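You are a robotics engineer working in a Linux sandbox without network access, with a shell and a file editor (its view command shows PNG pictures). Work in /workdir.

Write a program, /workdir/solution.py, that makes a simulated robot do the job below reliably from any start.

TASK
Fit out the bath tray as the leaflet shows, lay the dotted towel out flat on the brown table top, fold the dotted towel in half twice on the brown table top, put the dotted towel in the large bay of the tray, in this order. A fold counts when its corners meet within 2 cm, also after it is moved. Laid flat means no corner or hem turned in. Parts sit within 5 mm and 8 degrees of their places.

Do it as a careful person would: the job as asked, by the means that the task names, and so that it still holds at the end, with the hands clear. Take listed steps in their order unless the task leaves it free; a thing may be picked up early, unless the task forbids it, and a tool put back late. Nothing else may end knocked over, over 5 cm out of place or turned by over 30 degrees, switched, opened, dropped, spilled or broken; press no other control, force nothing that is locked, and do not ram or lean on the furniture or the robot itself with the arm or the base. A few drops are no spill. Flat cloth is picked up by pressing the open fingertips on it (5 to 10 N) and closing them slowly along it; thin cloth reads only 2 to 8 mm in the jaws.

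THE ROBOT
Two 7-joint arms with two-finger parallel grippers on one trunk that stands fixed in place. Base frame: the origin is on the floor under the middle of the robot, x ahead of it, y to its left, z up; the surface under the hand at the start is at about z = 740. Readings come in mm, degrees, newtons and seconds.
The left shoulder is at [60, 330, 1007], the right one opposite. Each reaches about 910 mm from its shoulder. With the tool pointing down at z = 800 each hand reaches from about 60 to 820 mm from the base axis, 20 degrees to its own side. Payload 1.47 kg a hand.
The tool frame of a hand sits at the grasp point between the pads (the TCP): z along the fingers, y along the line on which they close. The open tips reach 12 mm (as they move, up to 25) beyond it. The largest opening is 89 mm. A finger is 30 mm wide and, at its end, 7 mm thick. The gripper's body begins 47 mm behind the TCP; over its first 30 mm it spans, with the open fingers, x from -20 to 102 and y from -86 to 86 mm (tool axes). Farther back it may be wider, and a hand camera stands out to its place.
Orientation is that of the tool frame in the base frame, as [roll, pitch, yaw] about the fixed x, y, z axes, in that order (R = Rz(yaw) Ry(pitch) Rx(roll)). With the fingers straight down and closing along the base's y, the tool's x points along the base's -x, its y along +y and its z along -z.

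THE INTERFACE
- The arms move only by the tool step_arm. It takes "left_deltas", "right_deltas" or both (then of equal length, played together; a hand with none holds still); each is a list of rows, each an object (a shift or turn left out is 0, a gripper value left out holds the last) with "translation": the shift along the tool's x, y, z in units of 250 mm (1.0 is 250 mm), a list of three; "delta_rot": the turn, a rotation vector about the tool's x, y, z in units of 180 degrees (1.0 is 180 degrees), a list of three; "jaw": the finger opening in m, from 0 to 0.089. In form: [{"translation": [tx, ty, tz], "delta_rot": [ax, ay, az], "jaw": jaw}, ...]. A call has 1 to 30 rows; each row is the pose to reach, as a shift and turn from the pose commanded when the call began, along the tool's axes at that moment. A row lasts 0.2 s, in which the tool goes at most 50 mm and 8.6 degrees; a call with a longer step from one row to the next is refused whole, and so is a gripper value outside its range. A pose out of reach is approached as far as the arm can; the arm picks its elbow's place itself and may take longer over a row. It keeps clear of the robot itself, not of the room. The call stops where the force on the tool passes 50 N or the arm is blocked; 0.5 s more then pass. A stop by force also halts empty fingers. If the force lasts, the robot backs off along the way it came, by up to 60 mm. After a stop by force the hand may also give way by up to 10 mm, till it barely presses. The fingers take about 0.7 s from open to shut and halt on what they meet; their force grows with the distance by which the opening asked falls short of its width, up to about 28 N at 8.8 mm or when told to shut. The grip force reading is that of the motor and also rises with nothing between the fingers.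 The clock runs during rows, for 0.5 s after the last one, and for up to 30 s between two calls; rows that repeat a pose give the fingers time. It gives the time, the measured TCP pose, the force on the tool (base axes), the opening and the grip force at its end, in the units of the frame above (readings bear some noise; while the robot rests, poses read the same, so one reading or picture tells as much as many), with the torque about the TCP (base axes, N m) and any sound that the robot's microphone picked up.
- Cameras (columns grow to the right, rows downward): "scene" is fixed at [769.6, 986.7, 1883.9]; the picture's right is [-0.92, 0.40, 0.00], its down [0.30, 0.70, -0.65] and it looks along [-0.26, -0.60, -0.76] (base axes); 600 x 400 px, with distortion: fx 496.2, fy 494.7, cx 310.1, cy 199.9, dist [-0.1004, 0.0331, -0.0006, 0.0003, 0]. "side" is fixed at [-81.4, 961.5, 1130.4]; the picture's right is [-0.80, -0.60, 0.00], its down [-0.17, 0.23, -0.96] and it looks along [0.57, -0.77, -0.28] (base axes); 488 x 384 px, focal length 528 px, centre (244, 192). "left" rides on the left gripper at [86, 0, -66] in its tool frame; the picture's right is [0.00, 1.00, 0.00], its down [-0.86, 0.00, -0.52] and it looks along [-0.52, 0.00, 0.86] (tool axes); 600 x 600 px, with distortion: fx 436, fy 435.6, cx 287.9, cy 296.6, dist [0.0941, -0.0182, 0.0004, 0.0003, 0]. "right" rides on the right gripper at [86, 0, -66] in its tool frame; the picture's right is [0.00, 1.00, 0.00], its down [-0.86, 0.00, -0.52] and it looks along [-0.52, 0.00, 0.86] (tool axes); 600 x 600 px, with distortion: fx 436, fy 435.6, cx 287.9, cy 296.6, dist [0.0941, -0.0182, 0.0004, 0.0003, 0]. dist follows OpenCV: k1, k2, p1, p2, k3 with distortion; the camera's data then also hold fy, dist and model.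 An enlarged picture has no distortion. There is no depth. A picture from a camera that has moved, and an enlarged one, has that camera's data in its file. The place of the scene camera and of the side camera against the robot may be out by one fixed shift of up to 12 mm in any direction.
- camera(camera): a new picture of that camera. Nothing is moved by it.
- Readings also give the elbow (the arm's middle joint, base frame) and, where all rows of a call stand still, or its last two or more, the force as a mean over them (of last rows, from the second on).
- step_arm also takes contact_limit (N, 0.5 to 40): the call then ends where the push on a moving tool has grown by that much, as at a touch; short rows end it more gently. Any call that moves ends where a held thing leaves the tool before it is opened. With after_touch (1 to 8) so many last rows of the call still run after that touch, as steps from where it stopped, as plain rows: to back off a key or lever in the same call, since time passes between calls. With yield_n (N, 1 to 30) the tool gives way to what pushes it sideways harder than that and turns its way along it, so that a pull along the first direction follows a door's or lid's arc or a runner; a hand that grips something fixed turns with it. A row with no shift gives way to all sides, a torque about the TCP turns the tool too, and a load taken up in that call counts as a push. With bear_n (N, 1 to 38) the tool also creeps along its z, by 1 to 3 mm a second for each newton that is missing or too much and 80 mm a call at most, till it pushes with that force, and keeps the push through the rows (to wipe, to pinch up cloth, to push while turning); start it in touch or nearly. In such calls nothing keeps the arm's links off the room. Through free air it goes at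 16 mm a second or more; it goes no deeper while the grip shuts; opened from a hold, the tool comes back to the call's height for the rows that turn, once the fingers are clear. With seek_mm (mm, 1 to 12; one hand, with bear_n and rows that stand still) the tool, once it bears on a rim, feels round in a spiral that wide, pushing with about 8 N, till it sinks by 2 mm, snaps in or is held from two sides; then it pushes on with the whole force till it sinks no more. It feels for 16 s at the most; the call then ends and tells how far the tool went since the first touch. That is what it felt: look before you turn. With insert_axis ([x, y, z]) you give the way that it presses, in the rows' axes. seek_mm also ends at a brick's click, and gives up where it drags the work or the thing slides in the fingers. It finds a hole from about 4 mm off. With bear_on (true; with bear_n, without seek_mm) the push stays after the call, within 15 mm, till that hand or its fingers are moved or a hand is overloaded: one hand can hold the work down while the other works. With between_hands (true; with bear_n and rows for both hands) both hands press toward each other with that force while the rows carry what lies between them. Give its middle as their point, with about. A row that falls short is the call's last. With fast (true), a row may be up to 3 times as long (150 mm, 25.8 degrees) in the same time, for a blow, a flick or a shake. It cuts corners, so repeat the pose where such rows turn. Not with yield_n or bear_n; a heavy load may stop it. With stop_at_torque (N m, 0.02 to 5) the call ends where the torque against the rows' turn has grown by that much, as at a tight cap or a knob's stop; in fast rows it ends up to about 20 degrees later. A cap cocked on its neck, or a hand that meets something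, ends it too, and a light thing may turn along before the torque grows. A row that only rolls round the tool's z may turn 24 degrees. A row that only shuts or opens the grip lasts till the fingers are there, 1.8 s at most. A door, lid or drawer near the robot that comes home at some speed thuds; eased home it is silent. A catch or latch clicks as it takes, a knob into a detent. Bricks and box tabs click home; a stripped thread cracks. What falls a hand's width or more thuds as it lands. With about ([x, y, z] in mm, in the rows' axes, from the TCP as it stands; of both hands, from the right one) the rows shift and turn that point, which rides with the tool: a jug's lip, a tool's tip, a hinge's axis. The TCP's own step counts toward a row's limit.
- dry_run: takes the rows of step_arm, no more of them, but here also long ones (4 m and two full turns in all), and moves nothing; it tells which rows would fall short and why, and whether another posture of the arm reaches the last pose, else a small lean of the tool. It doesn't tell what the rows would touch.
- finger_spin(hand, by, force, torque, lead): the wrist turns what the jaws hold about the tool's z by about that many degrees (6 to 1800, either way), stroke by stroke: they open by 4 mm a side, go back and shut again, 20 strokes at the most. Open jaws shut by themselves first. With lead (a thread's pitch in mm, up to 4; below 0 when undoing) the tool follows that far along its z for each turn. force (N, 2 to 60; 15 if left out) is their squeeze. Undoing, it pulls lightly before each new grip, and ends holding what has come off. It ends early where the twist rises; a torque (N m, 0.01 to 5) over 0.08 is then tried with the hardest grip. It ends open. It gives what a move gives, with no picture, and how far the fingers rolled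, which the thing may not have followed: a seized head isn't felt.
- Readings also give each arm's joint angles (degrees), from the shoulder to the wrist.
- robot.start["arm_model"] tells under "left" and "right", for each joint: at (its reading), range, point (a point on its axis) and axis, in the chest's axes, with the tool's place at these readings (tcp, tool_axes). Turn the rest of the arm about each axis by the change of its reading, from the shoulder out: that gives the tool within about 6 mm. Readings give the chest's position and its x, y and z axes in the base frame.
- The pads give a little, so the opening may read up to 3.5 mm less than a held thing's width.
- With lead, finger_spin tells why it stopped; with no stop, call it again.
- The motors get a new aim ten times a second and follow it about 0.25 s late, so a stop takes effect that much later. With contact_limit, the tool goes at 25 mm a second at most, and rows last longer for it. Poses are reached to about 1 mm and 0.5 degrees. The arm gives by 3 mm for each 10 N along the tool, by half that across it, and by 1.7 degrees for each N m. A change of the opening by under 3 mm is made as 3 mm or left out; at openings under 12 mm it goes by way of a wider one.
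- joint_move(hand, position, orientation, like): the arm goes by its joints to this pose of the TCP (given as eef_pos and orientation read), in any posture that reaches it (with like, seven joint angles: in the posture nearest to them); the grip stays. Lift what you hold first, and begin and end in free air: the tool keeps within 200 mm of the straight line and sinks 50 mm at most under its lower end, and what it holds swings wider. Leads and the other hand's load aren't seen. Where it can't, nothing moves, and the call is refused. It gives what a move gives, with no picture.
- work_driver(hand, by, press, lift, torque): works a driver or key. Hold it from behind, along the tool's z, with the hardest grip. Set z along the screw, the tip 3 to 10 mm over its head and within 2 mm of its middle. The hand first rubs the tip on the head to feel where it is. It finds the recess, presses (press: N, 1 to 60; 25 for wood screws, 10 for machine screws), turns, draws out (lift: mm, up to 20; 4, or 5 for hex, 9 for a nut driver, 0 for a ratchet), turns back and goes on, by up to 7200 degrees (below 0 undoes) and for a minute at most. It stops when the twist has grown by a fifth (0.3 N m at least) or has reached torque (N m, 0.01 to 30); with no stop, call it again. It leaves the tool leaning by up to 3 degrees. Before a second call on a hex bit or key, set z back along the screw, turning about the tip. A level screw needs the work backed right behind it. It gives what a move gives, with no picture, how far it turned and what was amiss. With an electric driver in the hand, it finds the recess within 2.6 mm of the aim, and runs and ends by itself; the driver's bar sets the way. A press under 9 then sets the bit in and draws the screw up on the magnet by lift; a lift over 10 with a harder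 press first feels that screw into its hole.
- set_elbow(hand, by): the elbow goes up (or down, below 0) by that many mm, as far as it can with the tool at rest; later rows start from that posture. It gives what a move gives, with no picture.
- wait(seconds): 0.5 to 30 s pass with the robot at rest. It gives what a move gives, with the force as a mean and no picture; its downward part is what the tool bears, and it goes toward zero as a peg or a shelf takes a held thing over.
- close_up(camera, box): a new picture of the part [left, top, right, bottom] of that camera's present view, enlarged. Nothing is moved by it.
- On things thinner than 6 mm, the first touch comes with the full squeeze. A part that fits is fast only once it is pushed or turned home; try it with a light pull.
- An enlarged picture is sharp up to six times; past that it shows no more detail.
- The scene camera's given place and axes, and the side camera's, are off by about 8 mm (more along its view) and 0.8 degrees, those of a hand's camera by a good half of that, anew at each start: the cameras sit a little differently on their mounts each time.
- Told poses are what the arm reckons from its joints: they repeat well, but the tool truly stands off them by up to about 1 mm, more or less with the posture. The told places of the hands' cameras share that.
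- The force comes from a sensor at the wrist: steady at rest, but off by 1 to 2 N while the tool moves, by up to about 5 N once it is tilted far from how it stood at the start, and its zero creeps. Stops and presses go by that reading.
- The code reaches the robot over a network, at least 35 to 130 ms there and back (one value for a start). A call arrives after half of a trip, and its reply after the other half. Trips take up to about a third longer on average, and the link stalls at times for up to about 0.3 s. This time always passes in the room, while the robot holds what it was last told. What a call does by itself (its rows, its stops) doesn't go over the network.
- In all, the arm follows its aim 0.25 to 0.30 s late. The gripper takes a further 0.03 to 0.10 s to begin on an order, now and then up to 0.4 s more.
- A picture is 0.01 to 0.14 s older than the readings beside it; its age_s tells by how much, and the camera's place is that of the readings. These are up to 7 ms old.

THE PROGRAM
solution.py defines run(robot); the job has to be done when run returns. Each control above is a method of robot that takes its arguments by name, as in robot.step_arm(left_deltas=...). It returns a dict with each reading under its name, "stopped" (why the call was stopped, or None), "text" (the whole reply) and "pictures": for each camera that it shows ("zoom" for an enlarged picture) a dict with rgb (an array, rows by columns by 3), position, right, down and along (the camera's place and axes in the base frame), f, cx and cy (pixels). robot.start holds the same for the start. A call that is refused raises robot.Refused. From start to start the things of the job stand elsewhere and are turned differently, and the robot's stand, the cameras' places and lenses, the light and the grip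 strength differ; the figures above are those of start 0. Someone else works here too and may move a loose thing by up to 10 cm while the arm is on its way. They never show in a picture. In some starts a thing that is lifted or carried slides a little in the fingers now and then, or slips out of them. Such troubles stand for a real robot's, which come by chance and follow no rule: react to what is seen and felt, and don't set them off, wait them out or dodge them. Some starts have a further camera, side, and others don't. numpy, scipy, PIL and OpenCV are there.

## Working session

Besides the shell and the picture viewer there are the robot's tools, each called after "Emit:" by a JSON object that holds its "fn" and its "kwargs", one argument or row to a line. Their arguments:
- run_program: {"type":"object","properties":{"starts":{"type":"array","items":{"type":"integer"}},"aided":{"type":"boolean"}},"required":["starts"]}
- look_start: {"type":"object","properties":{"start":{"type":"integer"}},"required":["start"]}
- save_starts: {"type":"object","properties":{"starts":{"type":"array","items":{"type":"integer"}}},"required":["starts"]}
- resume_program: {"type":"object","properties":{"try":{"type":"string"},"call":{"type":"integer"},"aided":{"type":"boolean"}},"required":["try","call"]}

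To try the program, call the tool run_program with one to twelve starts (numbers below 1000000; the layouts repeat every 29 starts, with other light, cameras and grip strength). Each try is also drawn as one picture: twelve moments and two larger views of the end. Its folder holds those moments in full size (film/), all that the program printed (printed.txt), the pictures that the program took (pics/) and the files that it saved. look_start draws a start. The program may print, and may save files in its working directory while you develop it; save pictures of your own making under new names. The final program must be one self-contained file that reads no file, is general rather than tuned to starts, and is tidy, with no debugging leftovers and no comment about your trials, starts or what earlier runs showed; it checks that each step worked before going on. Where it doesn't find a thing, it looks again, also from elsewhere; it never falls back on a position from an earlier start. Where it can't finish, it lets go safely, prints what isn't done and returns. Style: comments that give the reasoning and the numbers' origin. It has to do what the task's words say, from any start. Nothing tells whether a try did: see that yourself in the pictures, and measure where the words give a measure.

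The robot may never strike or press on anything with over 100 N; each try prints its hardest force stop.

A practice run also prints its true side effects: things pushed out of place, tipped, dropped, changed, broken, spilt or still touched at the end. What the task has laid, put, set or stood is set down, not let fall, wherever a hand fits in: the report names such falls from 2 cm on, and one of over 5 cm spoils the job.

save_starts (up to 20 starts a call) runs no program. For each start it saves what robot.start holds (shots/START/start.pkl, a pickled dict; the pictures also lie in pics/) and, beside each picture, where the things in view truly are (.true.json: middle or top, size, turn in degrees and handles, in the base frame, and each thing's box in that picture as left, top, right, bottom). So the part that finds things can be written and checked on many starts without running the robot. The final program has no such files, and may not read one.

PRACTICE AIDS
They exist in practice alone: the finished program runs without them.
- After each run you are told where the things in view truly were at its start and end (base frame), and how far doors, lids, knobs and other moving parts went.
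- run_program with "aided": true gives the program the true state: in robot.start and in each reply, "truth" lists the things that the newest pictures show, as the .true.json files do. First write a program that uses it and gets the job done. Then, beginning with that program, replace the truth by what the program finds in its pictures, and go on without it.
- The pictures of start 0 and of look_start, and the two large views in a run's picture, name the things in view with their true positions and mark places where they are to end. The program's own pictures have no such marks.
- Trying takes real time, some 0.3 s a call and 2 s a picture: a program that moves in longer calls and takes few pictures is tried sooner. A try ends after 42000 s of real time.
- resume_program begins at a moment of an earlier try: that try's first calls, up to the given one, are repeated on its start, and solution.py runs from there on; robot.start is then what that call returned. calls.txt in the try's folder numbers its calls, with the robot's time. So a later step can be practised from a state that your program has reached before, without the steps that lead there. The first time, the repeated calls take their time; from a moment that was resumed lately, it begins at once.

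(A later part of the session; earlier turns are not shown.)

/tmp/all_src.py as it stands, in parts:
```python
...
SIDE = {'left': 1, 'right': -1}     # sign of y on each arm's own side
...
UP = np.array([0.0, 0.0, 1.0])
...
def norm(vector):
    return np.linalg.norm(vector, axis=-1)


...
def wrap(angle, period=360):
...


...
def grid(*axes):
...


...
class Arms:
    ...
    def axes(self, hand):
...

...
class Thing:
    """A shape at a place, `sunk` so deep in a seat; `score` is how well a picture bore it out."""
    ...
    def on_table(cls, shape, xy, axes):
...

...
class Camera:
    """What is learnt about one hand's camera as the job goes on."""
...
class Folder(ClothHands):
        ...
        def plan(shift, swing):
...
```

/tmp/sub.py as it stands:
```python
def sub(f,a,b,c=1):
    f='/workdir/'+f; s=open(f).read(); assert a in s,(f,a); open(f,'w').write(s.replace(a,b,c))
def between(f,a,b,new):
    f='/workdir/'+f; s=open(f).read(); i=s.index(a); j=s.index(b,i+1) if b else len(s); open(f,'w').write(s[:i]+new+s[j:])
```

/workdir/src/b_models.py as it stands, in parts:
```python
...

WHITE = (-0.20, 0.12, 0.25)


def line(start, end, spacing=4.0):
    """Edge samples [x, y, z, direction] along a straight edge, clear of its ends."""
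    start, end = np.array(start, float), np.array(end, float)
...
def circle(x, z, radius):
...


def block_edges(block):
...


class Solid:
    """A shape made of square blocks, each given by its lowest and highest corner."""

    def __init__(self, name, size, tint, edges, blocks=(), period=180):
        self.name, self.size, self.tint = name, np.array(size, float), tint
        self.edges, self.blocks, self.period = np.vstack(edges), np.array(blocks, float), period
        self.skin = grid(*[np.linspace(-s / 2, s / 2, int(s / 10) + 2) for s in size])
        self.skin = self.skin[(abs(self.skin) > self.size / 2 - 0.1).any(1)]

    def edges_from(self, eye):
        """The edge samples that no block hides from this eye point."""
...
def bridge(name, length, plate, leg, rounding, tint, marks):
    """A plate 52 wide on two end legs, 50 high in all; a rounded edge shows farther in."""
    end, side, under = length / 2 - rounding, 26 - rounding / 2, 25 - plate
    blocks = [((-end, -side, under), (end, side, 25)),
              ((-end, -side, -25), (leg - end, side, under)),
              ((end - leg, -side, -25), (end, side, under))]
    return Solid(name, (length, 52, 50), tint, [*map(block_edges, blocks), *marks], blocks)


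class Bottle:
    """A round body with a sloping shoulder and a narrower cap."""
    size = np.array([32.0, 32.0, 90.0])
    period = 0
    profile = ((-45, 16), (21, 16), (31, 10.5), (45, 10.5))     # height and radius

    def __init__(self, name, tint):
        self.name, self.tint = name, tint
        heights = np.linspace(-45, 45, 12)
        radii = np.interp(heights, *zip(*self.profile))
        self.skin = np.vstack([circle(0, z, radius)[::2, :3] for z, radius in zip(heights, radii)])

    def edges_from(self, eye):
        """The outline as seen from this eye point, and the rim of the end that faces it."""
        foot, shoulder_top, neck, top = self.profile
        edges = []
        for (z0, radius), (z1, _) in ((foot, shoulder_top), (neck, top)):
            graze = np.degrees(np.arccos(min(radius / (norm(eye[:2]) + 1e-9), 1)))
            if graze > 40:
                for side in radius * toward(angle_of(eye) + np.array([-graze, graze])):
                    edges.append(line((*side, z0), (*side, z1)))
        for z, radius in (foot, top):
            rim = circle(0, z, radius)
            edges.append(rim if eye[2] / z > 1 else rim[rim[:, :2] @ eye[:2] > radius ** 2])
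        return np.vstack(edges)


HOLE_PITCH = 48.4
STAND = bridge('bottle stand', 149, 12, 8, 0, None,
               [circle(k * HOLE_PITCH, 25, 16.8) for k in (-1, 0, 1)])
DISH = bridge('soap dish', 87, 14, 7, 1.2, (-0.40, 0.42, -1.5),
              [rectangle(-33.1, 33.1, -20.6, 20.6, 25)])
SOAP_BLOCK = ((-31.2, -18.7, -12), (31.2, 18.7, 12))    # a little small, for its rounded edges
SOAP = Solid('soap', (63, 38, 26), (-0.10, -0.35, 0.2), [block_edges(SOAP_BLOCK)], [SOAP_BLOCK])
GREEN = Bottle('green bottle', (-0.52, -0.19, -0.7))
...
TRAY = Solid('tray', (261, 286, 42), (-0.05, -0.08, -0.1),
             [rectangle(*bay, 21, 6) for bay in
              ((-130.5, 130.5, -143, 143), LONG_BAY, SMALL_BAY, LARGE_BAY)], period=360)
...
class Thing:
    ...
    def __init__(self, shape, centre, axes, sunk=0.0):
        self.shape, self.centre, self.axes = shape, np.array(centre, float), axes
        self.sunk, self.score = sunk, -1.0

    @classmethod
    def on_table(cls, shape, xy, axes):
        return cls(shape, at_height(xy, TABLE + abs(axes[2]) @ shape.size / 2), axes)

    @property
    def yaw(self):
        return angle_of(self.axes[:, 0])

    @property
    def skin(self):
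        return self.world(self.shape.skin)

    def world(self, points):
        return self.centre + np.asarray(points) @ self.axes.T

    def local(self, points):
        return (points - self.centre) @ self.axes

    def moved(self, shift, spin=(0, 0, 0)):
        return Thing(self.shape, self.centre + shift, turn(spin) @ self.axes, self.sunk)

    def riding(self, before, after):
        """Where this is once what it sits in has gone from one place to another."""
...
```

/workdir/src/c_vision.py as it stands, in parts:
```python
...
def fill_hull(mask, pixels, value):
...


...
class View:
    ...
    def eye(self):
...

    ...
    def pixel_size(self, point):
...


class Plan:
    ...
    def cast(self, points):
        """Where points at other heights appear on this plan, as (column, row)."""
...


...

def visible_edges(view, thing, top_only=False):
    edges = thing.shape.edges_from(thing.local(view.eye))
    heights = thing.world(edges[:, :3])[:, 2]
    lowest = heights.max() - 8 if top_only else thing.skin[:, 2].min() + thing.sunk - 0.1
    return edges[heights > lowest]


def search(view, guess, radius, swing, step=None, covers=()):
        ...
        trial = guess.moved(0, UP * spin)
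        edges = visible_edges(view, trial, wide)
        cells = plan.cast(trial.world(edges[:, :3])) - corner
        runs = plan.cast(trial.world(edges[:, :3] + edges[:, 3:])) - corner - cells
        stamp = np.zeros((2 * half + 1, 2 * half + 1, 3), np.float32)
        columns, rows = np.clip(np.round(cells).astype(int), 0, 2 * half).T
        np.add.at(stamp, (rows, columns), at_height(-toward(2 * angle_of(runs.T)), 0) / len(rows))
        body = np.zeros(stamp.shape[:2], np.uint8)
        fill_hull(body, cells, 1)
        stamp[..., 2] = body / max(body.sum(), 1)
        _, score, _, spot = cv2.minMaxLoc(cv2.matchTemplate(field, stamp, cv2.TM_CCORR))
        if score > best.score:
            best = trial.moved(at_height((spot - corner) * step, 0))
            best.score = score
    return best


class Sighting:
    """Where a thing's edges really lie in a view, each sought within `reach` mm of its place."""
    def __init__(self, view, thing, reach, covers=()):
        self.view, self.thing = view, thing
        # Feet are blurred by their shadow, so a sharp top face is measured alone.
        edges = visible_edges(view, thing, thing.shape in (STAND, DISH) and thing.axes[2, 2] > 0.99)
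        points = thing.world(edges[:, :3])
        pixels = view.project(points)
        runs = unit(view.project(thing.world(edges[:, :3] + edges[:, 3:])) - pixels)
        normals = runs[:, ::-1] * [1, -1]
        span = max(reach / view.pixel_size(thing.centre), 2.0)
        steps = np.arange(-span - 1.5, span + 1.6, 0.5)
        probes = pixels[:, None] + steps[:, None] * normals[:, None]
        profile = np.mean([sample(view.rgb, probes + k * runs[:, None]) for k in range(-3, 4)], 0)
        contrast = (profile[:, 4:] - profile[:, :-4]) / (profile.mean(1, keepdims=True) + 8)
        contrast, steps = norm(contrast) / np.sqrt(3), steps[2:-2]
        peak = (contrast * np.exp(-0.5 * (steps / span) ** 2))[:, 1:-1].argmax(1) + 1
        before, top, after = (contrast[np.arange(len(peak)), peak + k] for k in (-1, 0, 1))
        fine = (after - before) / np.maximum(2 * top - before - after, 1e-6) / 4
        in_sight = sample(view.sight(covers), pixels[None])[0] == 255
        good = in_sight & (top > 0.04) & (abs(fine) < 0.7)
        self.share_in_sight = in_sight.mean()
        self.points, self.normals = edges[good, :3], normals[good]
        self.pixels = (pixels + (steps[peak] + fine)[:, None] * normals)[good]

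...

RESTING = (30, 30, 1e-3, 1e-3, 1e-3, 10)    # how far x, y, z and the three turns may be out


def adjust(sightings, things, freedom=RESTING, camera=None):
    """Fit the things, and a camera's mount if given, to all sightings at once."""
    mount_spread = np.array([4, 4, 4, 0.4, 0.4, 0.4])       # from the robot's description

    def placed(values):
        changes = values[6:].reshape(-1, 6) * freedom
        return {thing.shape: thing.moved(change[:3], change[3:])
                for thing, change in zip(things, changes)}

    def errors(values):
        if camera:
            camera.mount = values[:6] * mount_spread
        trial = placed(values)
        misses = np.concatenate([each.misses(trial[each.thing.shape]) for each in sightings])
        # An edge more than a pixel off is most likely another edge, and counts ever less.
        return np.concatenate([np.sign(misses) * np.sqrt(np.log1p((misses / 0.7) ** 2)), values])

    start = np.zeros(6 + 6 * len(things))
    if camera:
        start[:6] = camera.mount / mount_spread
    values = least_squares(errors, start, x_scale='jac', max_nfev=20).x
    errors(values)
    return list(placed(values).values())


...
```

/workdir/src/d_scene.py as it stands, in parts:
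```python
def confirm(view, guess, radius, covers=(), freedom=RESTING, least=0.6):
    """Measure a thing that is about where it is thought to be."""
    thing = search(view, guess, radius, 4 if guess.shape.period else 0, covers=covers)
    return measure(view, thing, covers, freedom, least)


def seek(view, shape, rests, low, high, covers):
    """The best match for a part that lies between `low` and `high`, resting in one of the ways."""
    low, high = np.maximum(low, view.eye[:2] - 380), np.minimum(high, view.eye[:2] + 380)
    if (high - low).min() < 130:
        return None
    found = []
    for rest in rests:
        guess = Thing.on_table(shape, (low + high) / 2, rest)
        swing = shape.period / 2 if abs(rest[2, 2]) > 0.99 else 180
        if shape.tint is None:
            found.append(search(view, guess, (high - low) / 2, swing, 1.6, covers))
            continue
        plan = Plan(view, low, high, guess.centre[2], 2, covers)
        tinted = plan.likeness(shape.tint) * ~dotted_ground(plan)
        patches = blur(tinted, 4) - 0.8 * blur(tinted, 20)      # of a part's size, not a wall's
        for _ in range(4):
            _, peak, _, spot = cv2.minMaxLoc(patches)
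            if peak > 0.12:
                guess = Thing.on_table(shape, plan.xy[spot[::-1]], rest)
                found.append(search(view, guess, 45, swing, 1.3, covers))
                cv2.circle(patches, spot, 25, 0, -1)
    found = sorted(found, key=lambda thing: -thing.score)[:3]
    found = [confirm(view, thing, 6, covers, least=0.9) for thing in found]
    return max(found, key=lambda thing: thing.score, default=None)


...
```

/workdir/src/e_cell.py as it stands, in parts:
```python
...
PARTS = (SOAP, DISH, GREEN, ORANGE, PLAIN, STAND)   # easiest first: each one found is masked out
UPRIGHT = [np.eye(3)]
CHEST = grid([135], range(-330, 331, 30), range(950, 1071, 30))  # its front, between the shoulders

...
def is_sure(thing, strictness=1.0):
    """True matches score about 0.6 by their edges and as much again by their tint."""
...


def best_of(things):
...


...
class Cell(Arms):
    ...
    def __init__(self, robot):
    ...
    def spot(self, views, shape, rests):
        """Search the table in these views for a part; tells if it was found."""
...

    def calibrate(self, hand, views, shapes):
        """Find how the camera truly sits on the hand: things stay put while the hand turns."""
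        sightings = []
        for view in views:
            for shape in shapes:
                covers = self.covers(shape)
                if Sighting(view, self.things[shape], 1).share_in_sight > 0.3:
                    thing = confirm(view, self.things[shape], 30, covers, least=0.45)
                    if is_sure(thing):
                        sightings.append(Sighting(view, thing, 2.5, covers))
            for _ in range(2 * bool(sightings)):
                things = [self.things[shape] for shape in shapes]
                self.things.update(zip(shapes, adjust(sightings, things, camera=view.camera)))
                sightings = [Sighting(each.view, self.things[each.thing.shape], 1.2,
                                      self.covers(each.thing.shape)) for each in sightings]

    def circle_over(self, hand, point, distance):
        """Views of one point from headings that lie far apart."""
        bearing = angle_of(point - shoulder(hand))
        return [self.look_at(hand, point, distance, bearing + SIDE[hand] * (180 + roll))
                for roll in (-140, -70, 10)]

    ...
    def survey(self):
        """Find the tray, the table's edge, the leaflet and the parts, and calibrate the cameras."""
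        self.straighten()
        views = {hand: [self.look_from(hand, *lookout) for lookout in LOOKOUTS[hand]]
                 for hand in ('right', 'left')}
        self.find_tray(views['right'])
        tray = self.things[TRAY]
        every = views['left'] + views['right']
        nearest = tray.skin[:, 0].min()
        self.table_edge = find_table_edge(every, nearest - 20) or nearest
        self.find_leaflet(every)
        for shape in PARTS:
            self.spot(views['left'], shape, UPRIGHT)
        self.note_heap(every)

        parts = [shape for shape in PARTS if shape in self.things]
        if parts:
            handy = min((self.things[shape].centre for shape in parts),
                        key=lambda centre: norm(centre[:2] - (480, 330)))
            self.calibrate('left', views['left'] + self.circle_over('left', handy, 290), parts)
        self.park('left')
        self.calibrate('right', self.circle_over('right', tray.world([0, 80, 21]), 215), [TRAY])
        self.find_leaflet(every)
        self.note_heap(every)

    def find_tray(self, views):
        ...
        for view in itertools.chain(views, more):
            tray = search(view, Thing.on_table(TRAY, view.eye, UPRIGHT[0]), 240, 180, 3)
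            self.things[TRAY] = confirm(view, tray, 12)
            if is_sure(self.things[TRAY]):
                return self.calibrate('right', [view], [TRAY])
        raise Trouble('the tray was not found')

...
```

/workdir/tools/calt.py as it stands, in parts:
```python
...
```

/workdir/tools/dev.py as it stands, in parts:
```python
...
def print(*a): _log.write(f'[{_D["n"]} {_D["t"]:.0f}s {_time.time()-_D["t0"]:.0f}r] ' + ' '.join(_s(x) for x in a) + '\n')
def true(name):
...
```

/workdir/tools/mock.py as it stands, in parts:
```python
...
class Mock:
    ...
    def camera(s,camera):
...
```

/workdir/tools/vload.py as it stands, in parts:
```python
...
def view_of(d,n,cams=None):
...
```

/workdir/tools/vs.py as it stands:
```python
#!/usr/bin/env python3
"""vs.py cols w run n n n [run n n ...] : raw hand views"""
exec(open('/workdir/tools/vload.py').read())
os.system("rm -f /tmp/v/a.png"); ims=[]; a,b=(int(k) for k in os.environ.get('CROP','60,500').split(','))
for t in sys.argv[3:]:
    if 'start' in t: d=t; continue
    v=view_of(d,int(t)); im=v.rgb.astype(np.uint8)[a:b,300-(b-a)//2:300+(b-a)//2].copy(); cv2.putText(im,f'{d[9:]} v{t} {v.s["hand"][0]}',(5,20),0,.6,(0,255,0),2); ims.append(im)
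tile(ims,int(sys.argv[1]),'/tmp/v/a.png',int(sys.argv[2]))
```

View /tmp/v/a.png

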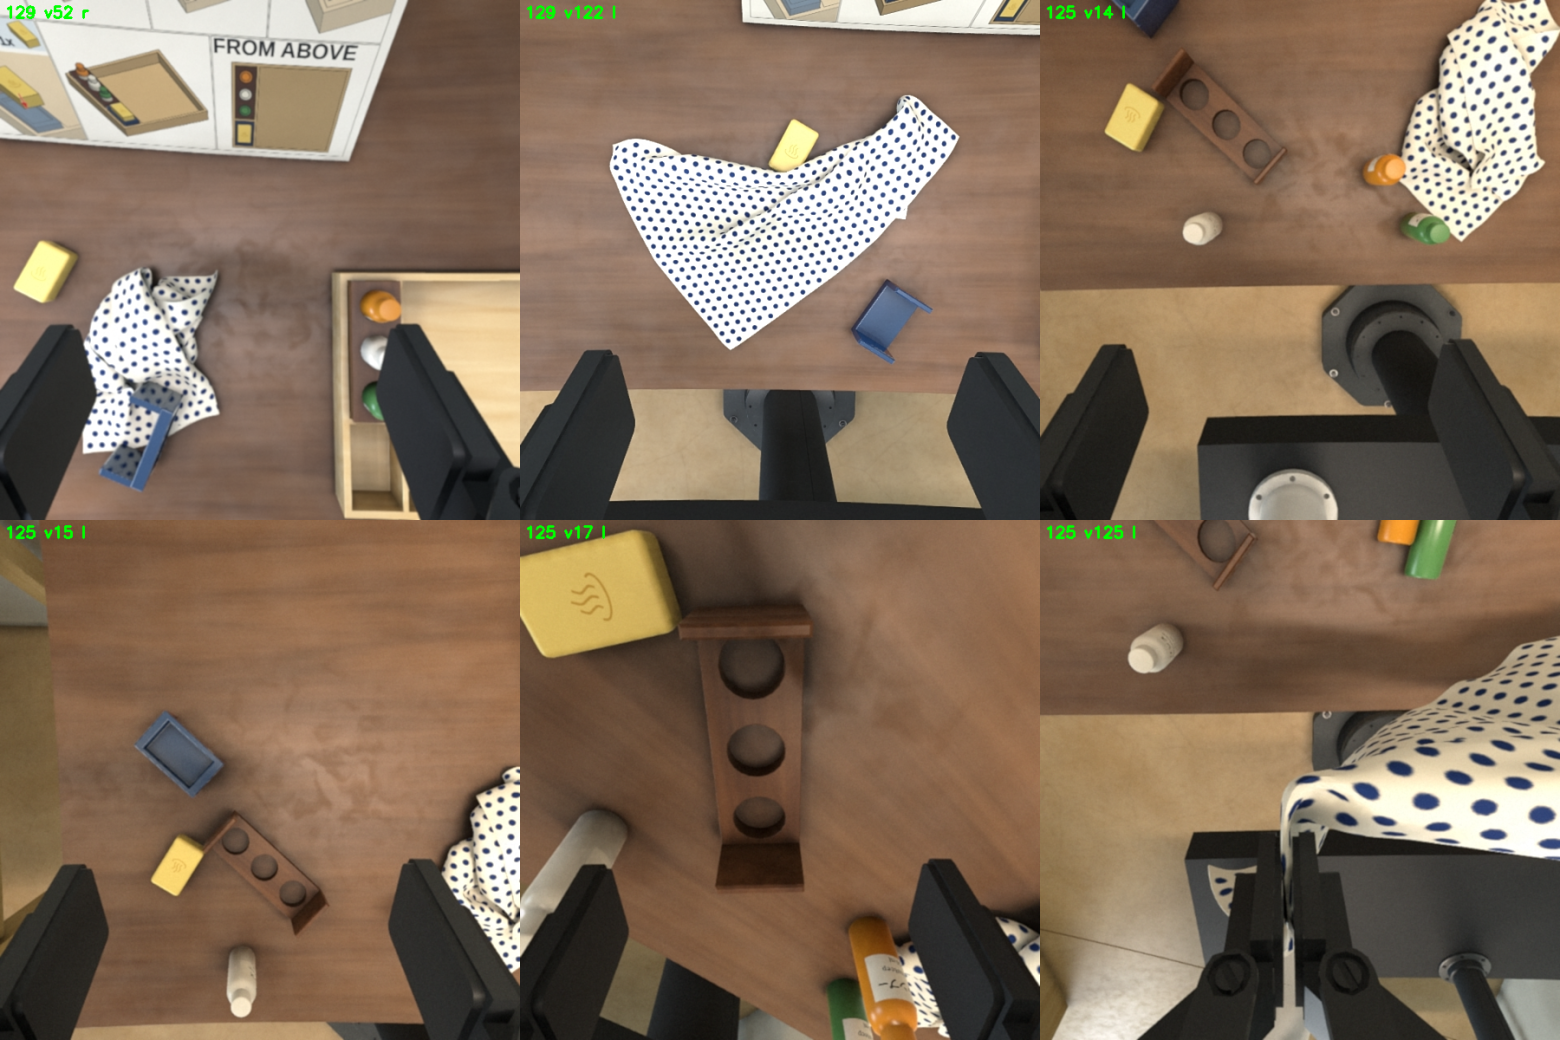

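```bash
cd /workdir; ls runs/032_start125 | head -20; cat > /tmp/e1.py <<'EOF'
exec(open('/workdir/tools/sub.py').read())
# ---- models
sub('src/b_models.py','''WHITE = (-0.20, 0.12, 0.25)
''','''WHITE = (-0.20, 0.12, 0.25)

# The ways in which a part may come to rest, as its axes.
UPRIGHT, ON_END, ON_SIDE, UPSIDE_DOWN = map(turn, ([0, 0, 0], [0, 90, 0], [90, 0, 0], [180, 0, 0]))
''')
sub('src/b_models.py','''    def __init__(self, name, size, tint, edges, blocks=(), period=180):
        self.name, self.size, self.tint = name, np.array(size, float), tint
''','''    def __init__(self, name, size, tint, edges, blocks=(), rests=(), period=180):
        self.name, self.size, self.tint = name, np.array(size, float), tint
        self.rests = (UPRIGHT, *rests)
''')
sub('src/b_models.py','''    return Solid(name, (length, 52, 50), tint, [*map(block_edges, blocks), *marks], blocks)
''','''    return Solid(name, (length, 52, 50), tint, [*map(block_edges, blocks), *marks], blocks,
                 (ON_END, ON_SIDE, UPSIDE_DOWN))
''')
sub('src/b_models.py','''    period = 0
''','''    period = 0
    rests = (UPRIGHT, ON_END, UPSIDE_DOWN)
    blocks = ()
''')
sub('src/b_models.py','''[circle(k * HOLE_PITCH, 25, 16.8) for k in (-1, 0, 1)])''','''[circle(k * HOLE_PITCH, z, 16.8) for k in (-1, 0, 1) for z in (13, 25)])''')
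sub('src/b_models.py','''[block_edges(SOAP_BLOCK)], [SOAP_BLOCK])''','''[block_edges(SOAP_BLOCK)], [SOAP_BLOCK],
             (ON_END, ON_SIDE))''')
sub('src/b_models.py','''    @property
    def skin(self):''','''    @property
    def is_upright(self):
        return self.axes[2, 2] > 0.9

    @property
    def period(self):
        """The turn about the vertical after which it looks the same; 0 if it always does."""
        return self.shape.period if abs(self.axes[2, 2]) > 0.9 else 360

    @property
    def skin(self):''')
# ---- vision
between('src/c_vision.py','def visible_edges','    slant = ','''def visible_edges(view, thing, face_only=False):
    """The edge samples in sight; if asked, only those near the height at which most of them lie."""
    edges = thing.shape.edges_from(thing.local(view.eye))
    heights = thing.world(edges[:, :3])[:, 2]
    if face_only:
        alike = abs(heights - heights[:, None]) < 6
        return edges[alike[(abs(heights - heights[:, None]) < 2).sum(1).argmax()]]
    return edges[heights > thing.skin[:, 2].min() + thing.sunk - 0.1]


def search(view, guess, radius, swing, step=None, covers=()):
    """The best match of edges and tint within `radius` (in x and y) and `swing` of the guess.

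    Only a level face keeps its look over a long way, so a wide search uses nothing else.
    """
    wide = np.max(radius) > 60
    shape = guess.shape
    step = step or max(view.pixel_size(guess.centre), 0.7)
    span = norm(guess.skin[:, :2] - guess.centre[:2]).max()
    face = guess.world(visible_edges(view, guess, True)[:, :3])
    z = np.median(face[:, 2]) if wide else guess.centre[2]
''')
sub('src/c_vision.py','''        fill_hull(body, cells, 1)
''','''        blocks = [plan.cast(trial.world(grid(*block.T))) - corner for block in shape.blocks]
        for outline in blocks if blocks and not wide else [cells]:
            fill_hull(body, outline, 1)
''')
sub('src/c_vision.py','''thing.shape in (STAND, DISH) and thing.axes[2, 2] > 0.99)''','''thing.shape in (STAND, DISH) and thing.is_upright)''')
between('src/c_vision.py','RESTING = ','    start = np.zeros','''RESTING = (30, 30, 1e-3, 1e-3, 1e-3, 10)    # how far x, y, z and the three turns may be out
FLOATING = (30, 30, 10, 1, 1, 10)           # as things seem to a camera not yet calibrated


def adjust(sightings, things, freedom=RESTING, camera=None, slack=0.7):
    """Fit the things, and a camera's mount if given, to all sightings at once."""
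    mount_spread = np.array([4, 4, 7, 0.4, 0.4, 0.4])       # from the robot's description

    def placed(values):
        changes = values[6:].reshape(-1, 6) * freedom
        return {thing.shape: thing.moved(change[:3], change[3:])
                for thing, change in zip(things, changes)}

    def errors(values):
        if camera:
            camera.mount = values[:6] * mount_spread
        trial = placed(values)
        misses = np.concatenate([each.misses(trial[each.thing.shape]) for each in sightings])
        # An edge more than `slack` pixels off is most likely another edge, and counts ever less.
        return np.concatenate([np.sign(misses) * np.sqrt(np.log1p((misses / slack) ** 2)), values])

''')
# ---- scene
sub('src/d_scene.py','4 if guess.shape.period else 0','4 if guess.period else 0')
sub('src/d_scene.py','''        swing = shape.period / 2 if abs(rest[2, 2]) > 0.99 else 180
''','''        swing = guess.period / 2
''')
sub('src/d_scene.py','''[:3]
    found = [confirm''','''[:2 + len(rests)]
    found = [confirm''')
# ---- cell
sub('src/e_cell.py','UPRIGHT = [np.eye(3)]\n','')
sub('src/e_cell.py','UPRIGHT[0]','UPRIGHT')
sub('src/e_cell.py',"self.spot(views['left'], shape, UPRIGHT)","self.spot(views['left'], shape, [UPRIGHT])")
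between('src/e_cell.py','    def calibrate','    def circle_over','''    def calibrate(self, views, shapes):
        """Find how the camera truly sits on the hand: things stay put while the hand turns.

        Each view is first matched by itself, and at several heights: at a wrong scale, the two
        edges of a wall get mixed up.
        """
        sightings = []
        for view, shape in itertools.product(views, shapes):
            known, covers = self.things[shape], self.covers(shape)
            if Sighting(view, known, 1).share_in_sight > 0.3:
                thing = best_of(confirm(view, known.moved(rise * UP), 35, covers, FLOATING, 0.45)
                                for rise in ((-14, -7, 0, 7, 14) if shape is TRAY else [0]))
                if is_sure(thing):
                    sightings.append(Sighting(view, thing, 1.2, covers))
        for slack in (10, 2, 0.7, 0.7) if sightings else ():
            things = [self.things[shape] for shape in shapes]
            self.things.update(zip(shapes, adjust(sightings, things, RESTING, view.camera, slack)))
            if slack < 1:
                sightings = [Sighting(each.view, self.things[each.thing.shape], 1.2,
                                      self.covers(each.thing.shape)) for each in sightings]

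''')
sub('src/e_cell.py',"self.calibrate('left', views['left']","self.calibrate(views['left']")
sub('src/e_cell.py',"""        self.calibrate('right', self.circle_over('right', tray.world([0, 80, 21]), 215), [TRAY])
""","""        close = self.circle_over('right', tray.world([0, 80, 21]), 215)
        self.calibrate(views['right'] + close, [TRAY])
""")
sub('src/e_cell.py',"""            self.things[TRAY] = confirm(view, tray, 12)
            if is_sure(self.things[TRAY]):
                return self.calibrate('right', [view], [TRAY])
""","""            self.things[TRAY] = confirm(view, tray, 12)
            if is_sure(confirm(view, tray, 12, freedom=FLOATING)):
                return
""")
EOF
python /tmp/e1.py; R=$(ls runs | grep '^032'); (python tools/calt.py $(echo $R | cut -d' ' -f1-6) > /tmp/c1.txt 2>&1 & python tools/calt.py $(echo $R | cut -d' ' -f7-12) > /tmp/c2.txt 2>&1; wait); cat /tmp/c1.txt /tmp/c2.txt
```

```text
calls.txt
film
film.png
log.txt
pics
printed.txt
solution.py
state.pkl
views
032_start116 45s L [2.03 5.19 1.92 0.22 0.65 0.84] R [-1.97  2.8  -5.3   0.59  0.17  0.17]
    tray[-0.1  0.9] soap[0.3 0.1] soap d[0.1 0.1] green [-0.4  1.1] orange[-0.6  1. ] bottle[-0.7  1. ] trayyaw -0.02
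032_start118 39s L [ 1.93 -4.93  1.68  0.13  0.02  0.23] R [ 0.25 -2.9  -8.55  0.06  0.84  0.23]
    tray[0.3 0.4] soap[0.  0.8] soap d[-0.5  0.6] white [-0.2  0.4] bottle[0.1 0.3] trayyaw -0.11
032_start119 54s L [ -0.65  -2.44 -17.86   0.18   0.42   0.35] R [ 6.42 -1.01 -6.01  0.48 -0.27 -0.25]
    tray[0.6 0.1] soap[ 0.3 -0.6] soap d[-0.2  0.2] green [-0.1  0.8] orange[0.1 0. ] white [0.4 0.4] bottle[-0.1  0.6] trayyaw 0.11
032_start121 43s L [ 2.05  3.45  1.07  0.26 -0.42 -0.43] R [ 1.37  2.24 -0.17 -0.33 -0.02 -0.16]
    tray[-0.8  0.1] soap[-0.1  0.3] soap d[-0.8  0.2] green [-0.5  0.2] orange[-0.3  0.6] white [-0.9 -0.3] bottle[-0.4 -0.3] trayyaw 0.03
032_start122 44s L [-6.29 10.87 -0.19  0.07  0.1  -0.01] R [ 2.81 -4.27 -7.78 -0.1   0.28 -0.68]
    tray[-0.1  0.9] soap[-0.3  1.2] soap d[0.2 1.3] green [0.8 1.6] orange[-0.3  1. ] white [0.1 0.9] bottle[0.4 1.1] trayyaw 0.32
032_start124 49s L [ 0.98  6.03  2.91 -0.05  0.06 -0.38] R [-1.26  4.23 10.65 -0.09 -0.24  0.18]
    tray[-0.1  0.5] soap[1.1 0.4] soap d[-0.3  1. ] green [0.1 0.1] orange[0.5 0.1] white [0.2 1.2] bottle[0.7 1. ] trayyaw -0.08
032_start125 48s L [ 0.94 -1.07 -6.91  0.26  0.15  0.79] R [-2.14  1.86  3.07  0.18 -0.19 -0.42]
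    tray[-0.4  0.5] soap[ 0.1 -0.2] soap d[-0.7 -0. ] green [-0.  -0.8] orange[-0.8 -0.3] white [-0.1 -0.3] bottle[-0.3  0.2] trayyaw 0.01
032_start127 49s L [ 2.   -3.5   2.65  0.81 -0.19 -0.2 ] R [-0.42  2.95 -4.33 -0.    0.17  0.25]
    tray[-1.   0.2] soap[-0.4  0.6] soap d[-0.7  1. ] green [-0.6  0.7] orange[-0.6  1. ] white [-0.1  0.7] bottle[-0.8  0.8] trayyaw 0.05
032_start129 41s L [-4.82 -0.96  5.46  0.14 -0.51  0.03] R [ 0.02  3.42 -6.27  0.21  1.16 -1.55]
    tray[ 3.2 -0.7] soap[-0.8 -1.4] soap d[ 0.5 -0.2] green [-0.2 -0.1] orange[ 0.3 -0.7] white [ 0.6 -0.6] bottle[ 0.7 -0.7] trayyaw 1.94
032_start132 42s L [-2.68  3.38  6.71 -0.11  0.28  0.2 ] R [-1.28  1.85  3.52  0.32 -0.63  0.13]
    tray[0.8 0.5] soap[1.2 0.1] soap d[ 0.6 -0.8] green [0.7 0.2] orange[0.8 0.4] white [ 0.4 -0.2] bottle[1.  0.4] trayyaw -0.01
032_start138 51s L [-1.4   1.36 -8.74  0.24  0.31  0.45] R [-4.17 -1.92 -3.26 -0.22  1.35 -2.01]
    tray[ 3.3 -0.1] soap[1.9 0.7] soap d[ 1.8 -0.7] green [0.8 0.9] orange[ 1.  -0.8] white [2.2 0.1] bottle[1.7 0.3] trayyaw 1.77
032_start141 47s L [-5.25  1.6   7.38  0.17  0.3  -0.03] R [-0.5  -1.48 -4.18  0.21  0.07  0.27]
    tray[-0.8  0.7] soap[1.  0.2] soap d[-0.2 -0.2] green [0.1 0. ] orange[-0.7 -0. ] white [-0.7 -0.1] bottle[ 0.3 -0.6] trayyaw -0.05
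```

```bash
cd /workdir; cat > /tmp/t2.py <<'EOF'
exec(open('/workdir/tools/vload.py').read())
for run in sys.argv[1:]:
    cams={h:Camera() for h in SIDE}
    V=[view_of(run,n,cams) for n in (0,1,8,9,10)]; T=V[0].true.get(TRAY) or V[2].true[TRAY]
    known=confirm(V[0],search(V[0], Thing.on_table(TRAY, V[0].eye, UPRIGHT), 240, 180, 3),12)
    out=[]
    for v in V:
        sh=Sighting(v,known,1).share_in_sight
        t=best_of(confirm(v, known.moved(rise * UP), 35, (), FLOATING, 0.45) for rise in (-14,-7,0,7,14))
        out.append(f'sh{sh:.2f} s{t.score:.2f} {(t.centre-T.centre).round(0)} y{wrap(t.yaw-T.yaw,90):.1f}')
    print(run[-3:],' | '.join(out))
EOF
python /tmp/t2.py 032_start129 032_start138 032_start122 032_start124 032_start125
```

```text
129 sh0.78 s1.29 [ 1.  4. -6.] y0.1 | sh0.34 s0.92 [ 3. 13. -7.] y0.2 | sh0.64 s0.96 [-2. -5. -6.] y-0.0 | sh0.76 s1.04 [-4.  0. -7.] y0.0 | sh0.52 s1.05 [ 1.  4. -7.] y0.1
138 sh0.79 s1.42 [-2.  2. -3.] y-0.5 | sh0.34 s0.92 [-2. 13. -9.] y-0.5 | sh0.65 s1.11 [-0. -3. -2.] y-0.4 | sh0.78 s0.93 [-4. -4. -5.] y-0.9 | sh0.52 s1.17 [-3.  2. -3.] y-0.6
122 sh1.00 s1.30 [-6.  5. -7.] y-0.4 | sh0.24 s0.53 [-7.  6. -9.] y-0.3 | sh0.65 s1.12 [ 1. -7. -5.] y-0.4 | sh0.76 s0.99 [-8. -4. -5.] y-0.4 | sh0.51 s1.05 [-7.  6. -4.] y-0.3
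124 sh0.77 s1.43 [ 7. -2. 10.] y0.2 | sh0.62 s1.32 [ 5. -3. 11.] y0.1 | sh0.59 s1.27 [-7.  7.  7.] y0.2 | sh0.73 s1.07 [4. 9. 7.] y0.2 | sh0.51 s1.26 [10. -2.  7.] y0.2
125 sh0.78 s1.17 [ 1. -4.  2.] y-0.4 | sh0.61 s1.23 [-1. -2.  3.] y-0.5 | sh0.59 s1.25 [-1.  4.  2.] y-0.3 | sh0.74 s1.25 [3. 3. 2.] y-0.2 | sh0.51 s1.19 [ 2. -3.  3.] y-0.3
```

```bash
cd /workdir; sed -i 's/share_in_sight > 0.3:/share_in_sight > 0.45:/' src/e_cell.py; (python tools/calt.py 032_start129 032_start122 > /tmp/c1.txt 2>&1 & python tools/calt.py 032_start138 032_start118 > /tmp/c2.txt 2>&1; wait); cat /tmp/c1.txt /tmp/c2.txt; CROP=0,600 python tools/vs.py 3 520 032_start116 2 3 4 032_start118 2 3 4; grep -h spot runs/032_start11[68]/log.txt | head -20
```

```text
032_start129 55s L [-4.78 -0.94  5.46  0.14 -0.51  0.03] R [ 3.96  3.73 -6.32  0.27  0.11  0.02]
    tray[ 0.4 -0.7] soap[-0.9 -1.4] soap d[ 0.5 -0.2] green [-0.2 -0.1] orange[ 0.3 -0.7] white [ 0.6 -0.6] bottle[ 0.7 -0.7] trayyaw 0.08
032_start122 39s L [-6.29 10.87 -0.19  0.07  0.1  -0.01] R [ 2.81 -4.27 -7.78 -0.1   0.28 -0.68]
    tray[-0.1  0.9] soap[-0.3  1.2] soap d[0.2 1.3] green [0.8 1.6] orange[-0.3  1. ] white [0.1 0.9] bottle[0.4 1.1] trayyaw 0.32
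032_start138 73s L [-1.39  1.38 -8.78  0.24  0.31  0.45] R [ 0.31 -1.24 -4.24 -0.05  0.19 -0.03]
    tray[-0.2 -0.1] soap[1.9 0.6] soap d[ 1.8 -0.7] green [0.8 0.9] orange[ 1.  -0.7] white [2.2 0.1] bottle[1.7 0.3] trayyaw -0.48
032_start118 37s L [ 1.88 -4.99  1.59  0.12  0.03  0.2 ] R [ 0.25 -2.9  -8.55  0.06  0.84  0.23]
    tray[0.3 0.4] soap[-0.1  0.8] soap d[-0.5  0.8] white [-0.2  0.3] bottle[0.  0.3] trayyaw -0.11
[13 17s 63r]   spot soap <soap [505.1,432.0,753.0] y-87.8 t0.0 s1.24> true[502.0,423.0,753.0] y92.0 t0
[13 17s 74r]   spot soap dish <soap dish [533.2,289.3,765.0] y-44.3 t0.0 s1.03> true[529.0,281.0,765.0] y135.0 t0
[13 17s 75r]   spot green bottle <green bottle [437.8,505.2,785.0] y26.3 t0.0 s0.81> true[437.0,496.0,785.0] y159.0 t0
[13 17s 76r]   spot orange bottle <orange bottle [572.5,509.5,785.0] y0.0 t0.0 s0.97> true[572.0,503.0,785.0] y-8.0 t0
[13 17s 78r]   spot white bottle None true[422.0,605.0,785.0] y161.0 t0
[13 17s 85r]   spot bottle stand <bottle stand [390.2,319.6,765.0] y30.5 t0.0 s0.54> true[387.0,312.0,765.0] y210.0 t0
[93 181s 595r]   spot white bottle None true[422.0,605.0,785.0] y161.0 t0
[98 192s 618r]   spot white bottle None true[422.0,605.0,785.0] y161.0 t0
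[105 205s 650r]   spot white bottle <white bottle [422.3,605.5,785.0] y-0.0 t0.0 s1.23> true[422.0,605.0,785.0] y161.0 t0
[215 413s 1277r]   spot soap <soap [536.5,244.6,753.0] y-49.4 t0.0 s1.16> true[537.0,244.0,753.0] y130.0 t0
[13 17s 48r]   spot soap <soap [416.3,529.2,753.0] y-35.9 t0.0 s1.16> true[423.0,525.0,753.0] y-36.0 t0
[13 17s 64r]   spot soap dish <soap dish [701.3,458.3,765.0] y73.5 t0.0 s1.16> true[708.0,456.0,765.0] y73.0 t0
[13 17s 64r]   spot green bottle None true[323.0,480.0,785.0] y195.0 t0
[13 17s 65r]   spot orange bottle None true[241.0,450.0,785.0] y133.0 t0
[13 17s 67r]   spot white bottle <white bottle [466.0,265.2,785.0] y0.0 t0.0 s1.09> true[472.0,263.0,785.0] y183.0 t0
[13 17s 80r]   spot bottle stand <bottle stand [424.0,385.7,765.0] y29.6 t0.0 s0.59> true[430.0,383.0,765.0] y209.0 t0
[73 136s 425r]   spot green bottle <green bottle [322.4,481.1,785.0] y31.1 t0.0 s0.80> true[323.0,480.0,785.0] y195.0 t0
[139 250s 791r]   spot orange bottle None true[241.0,450.0,785.0] y133.0 t0
[144 259s 813r]   spot orange bottle None true[241.0,450.0,785.0] y133.0 t0
[151 272s 849r]   spot orange bottle <orange bottle [240.3,450.2,785.0] y19.6 t0.0 s0.90> true[241.0,450.0,785.0] y133.0 t0
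```

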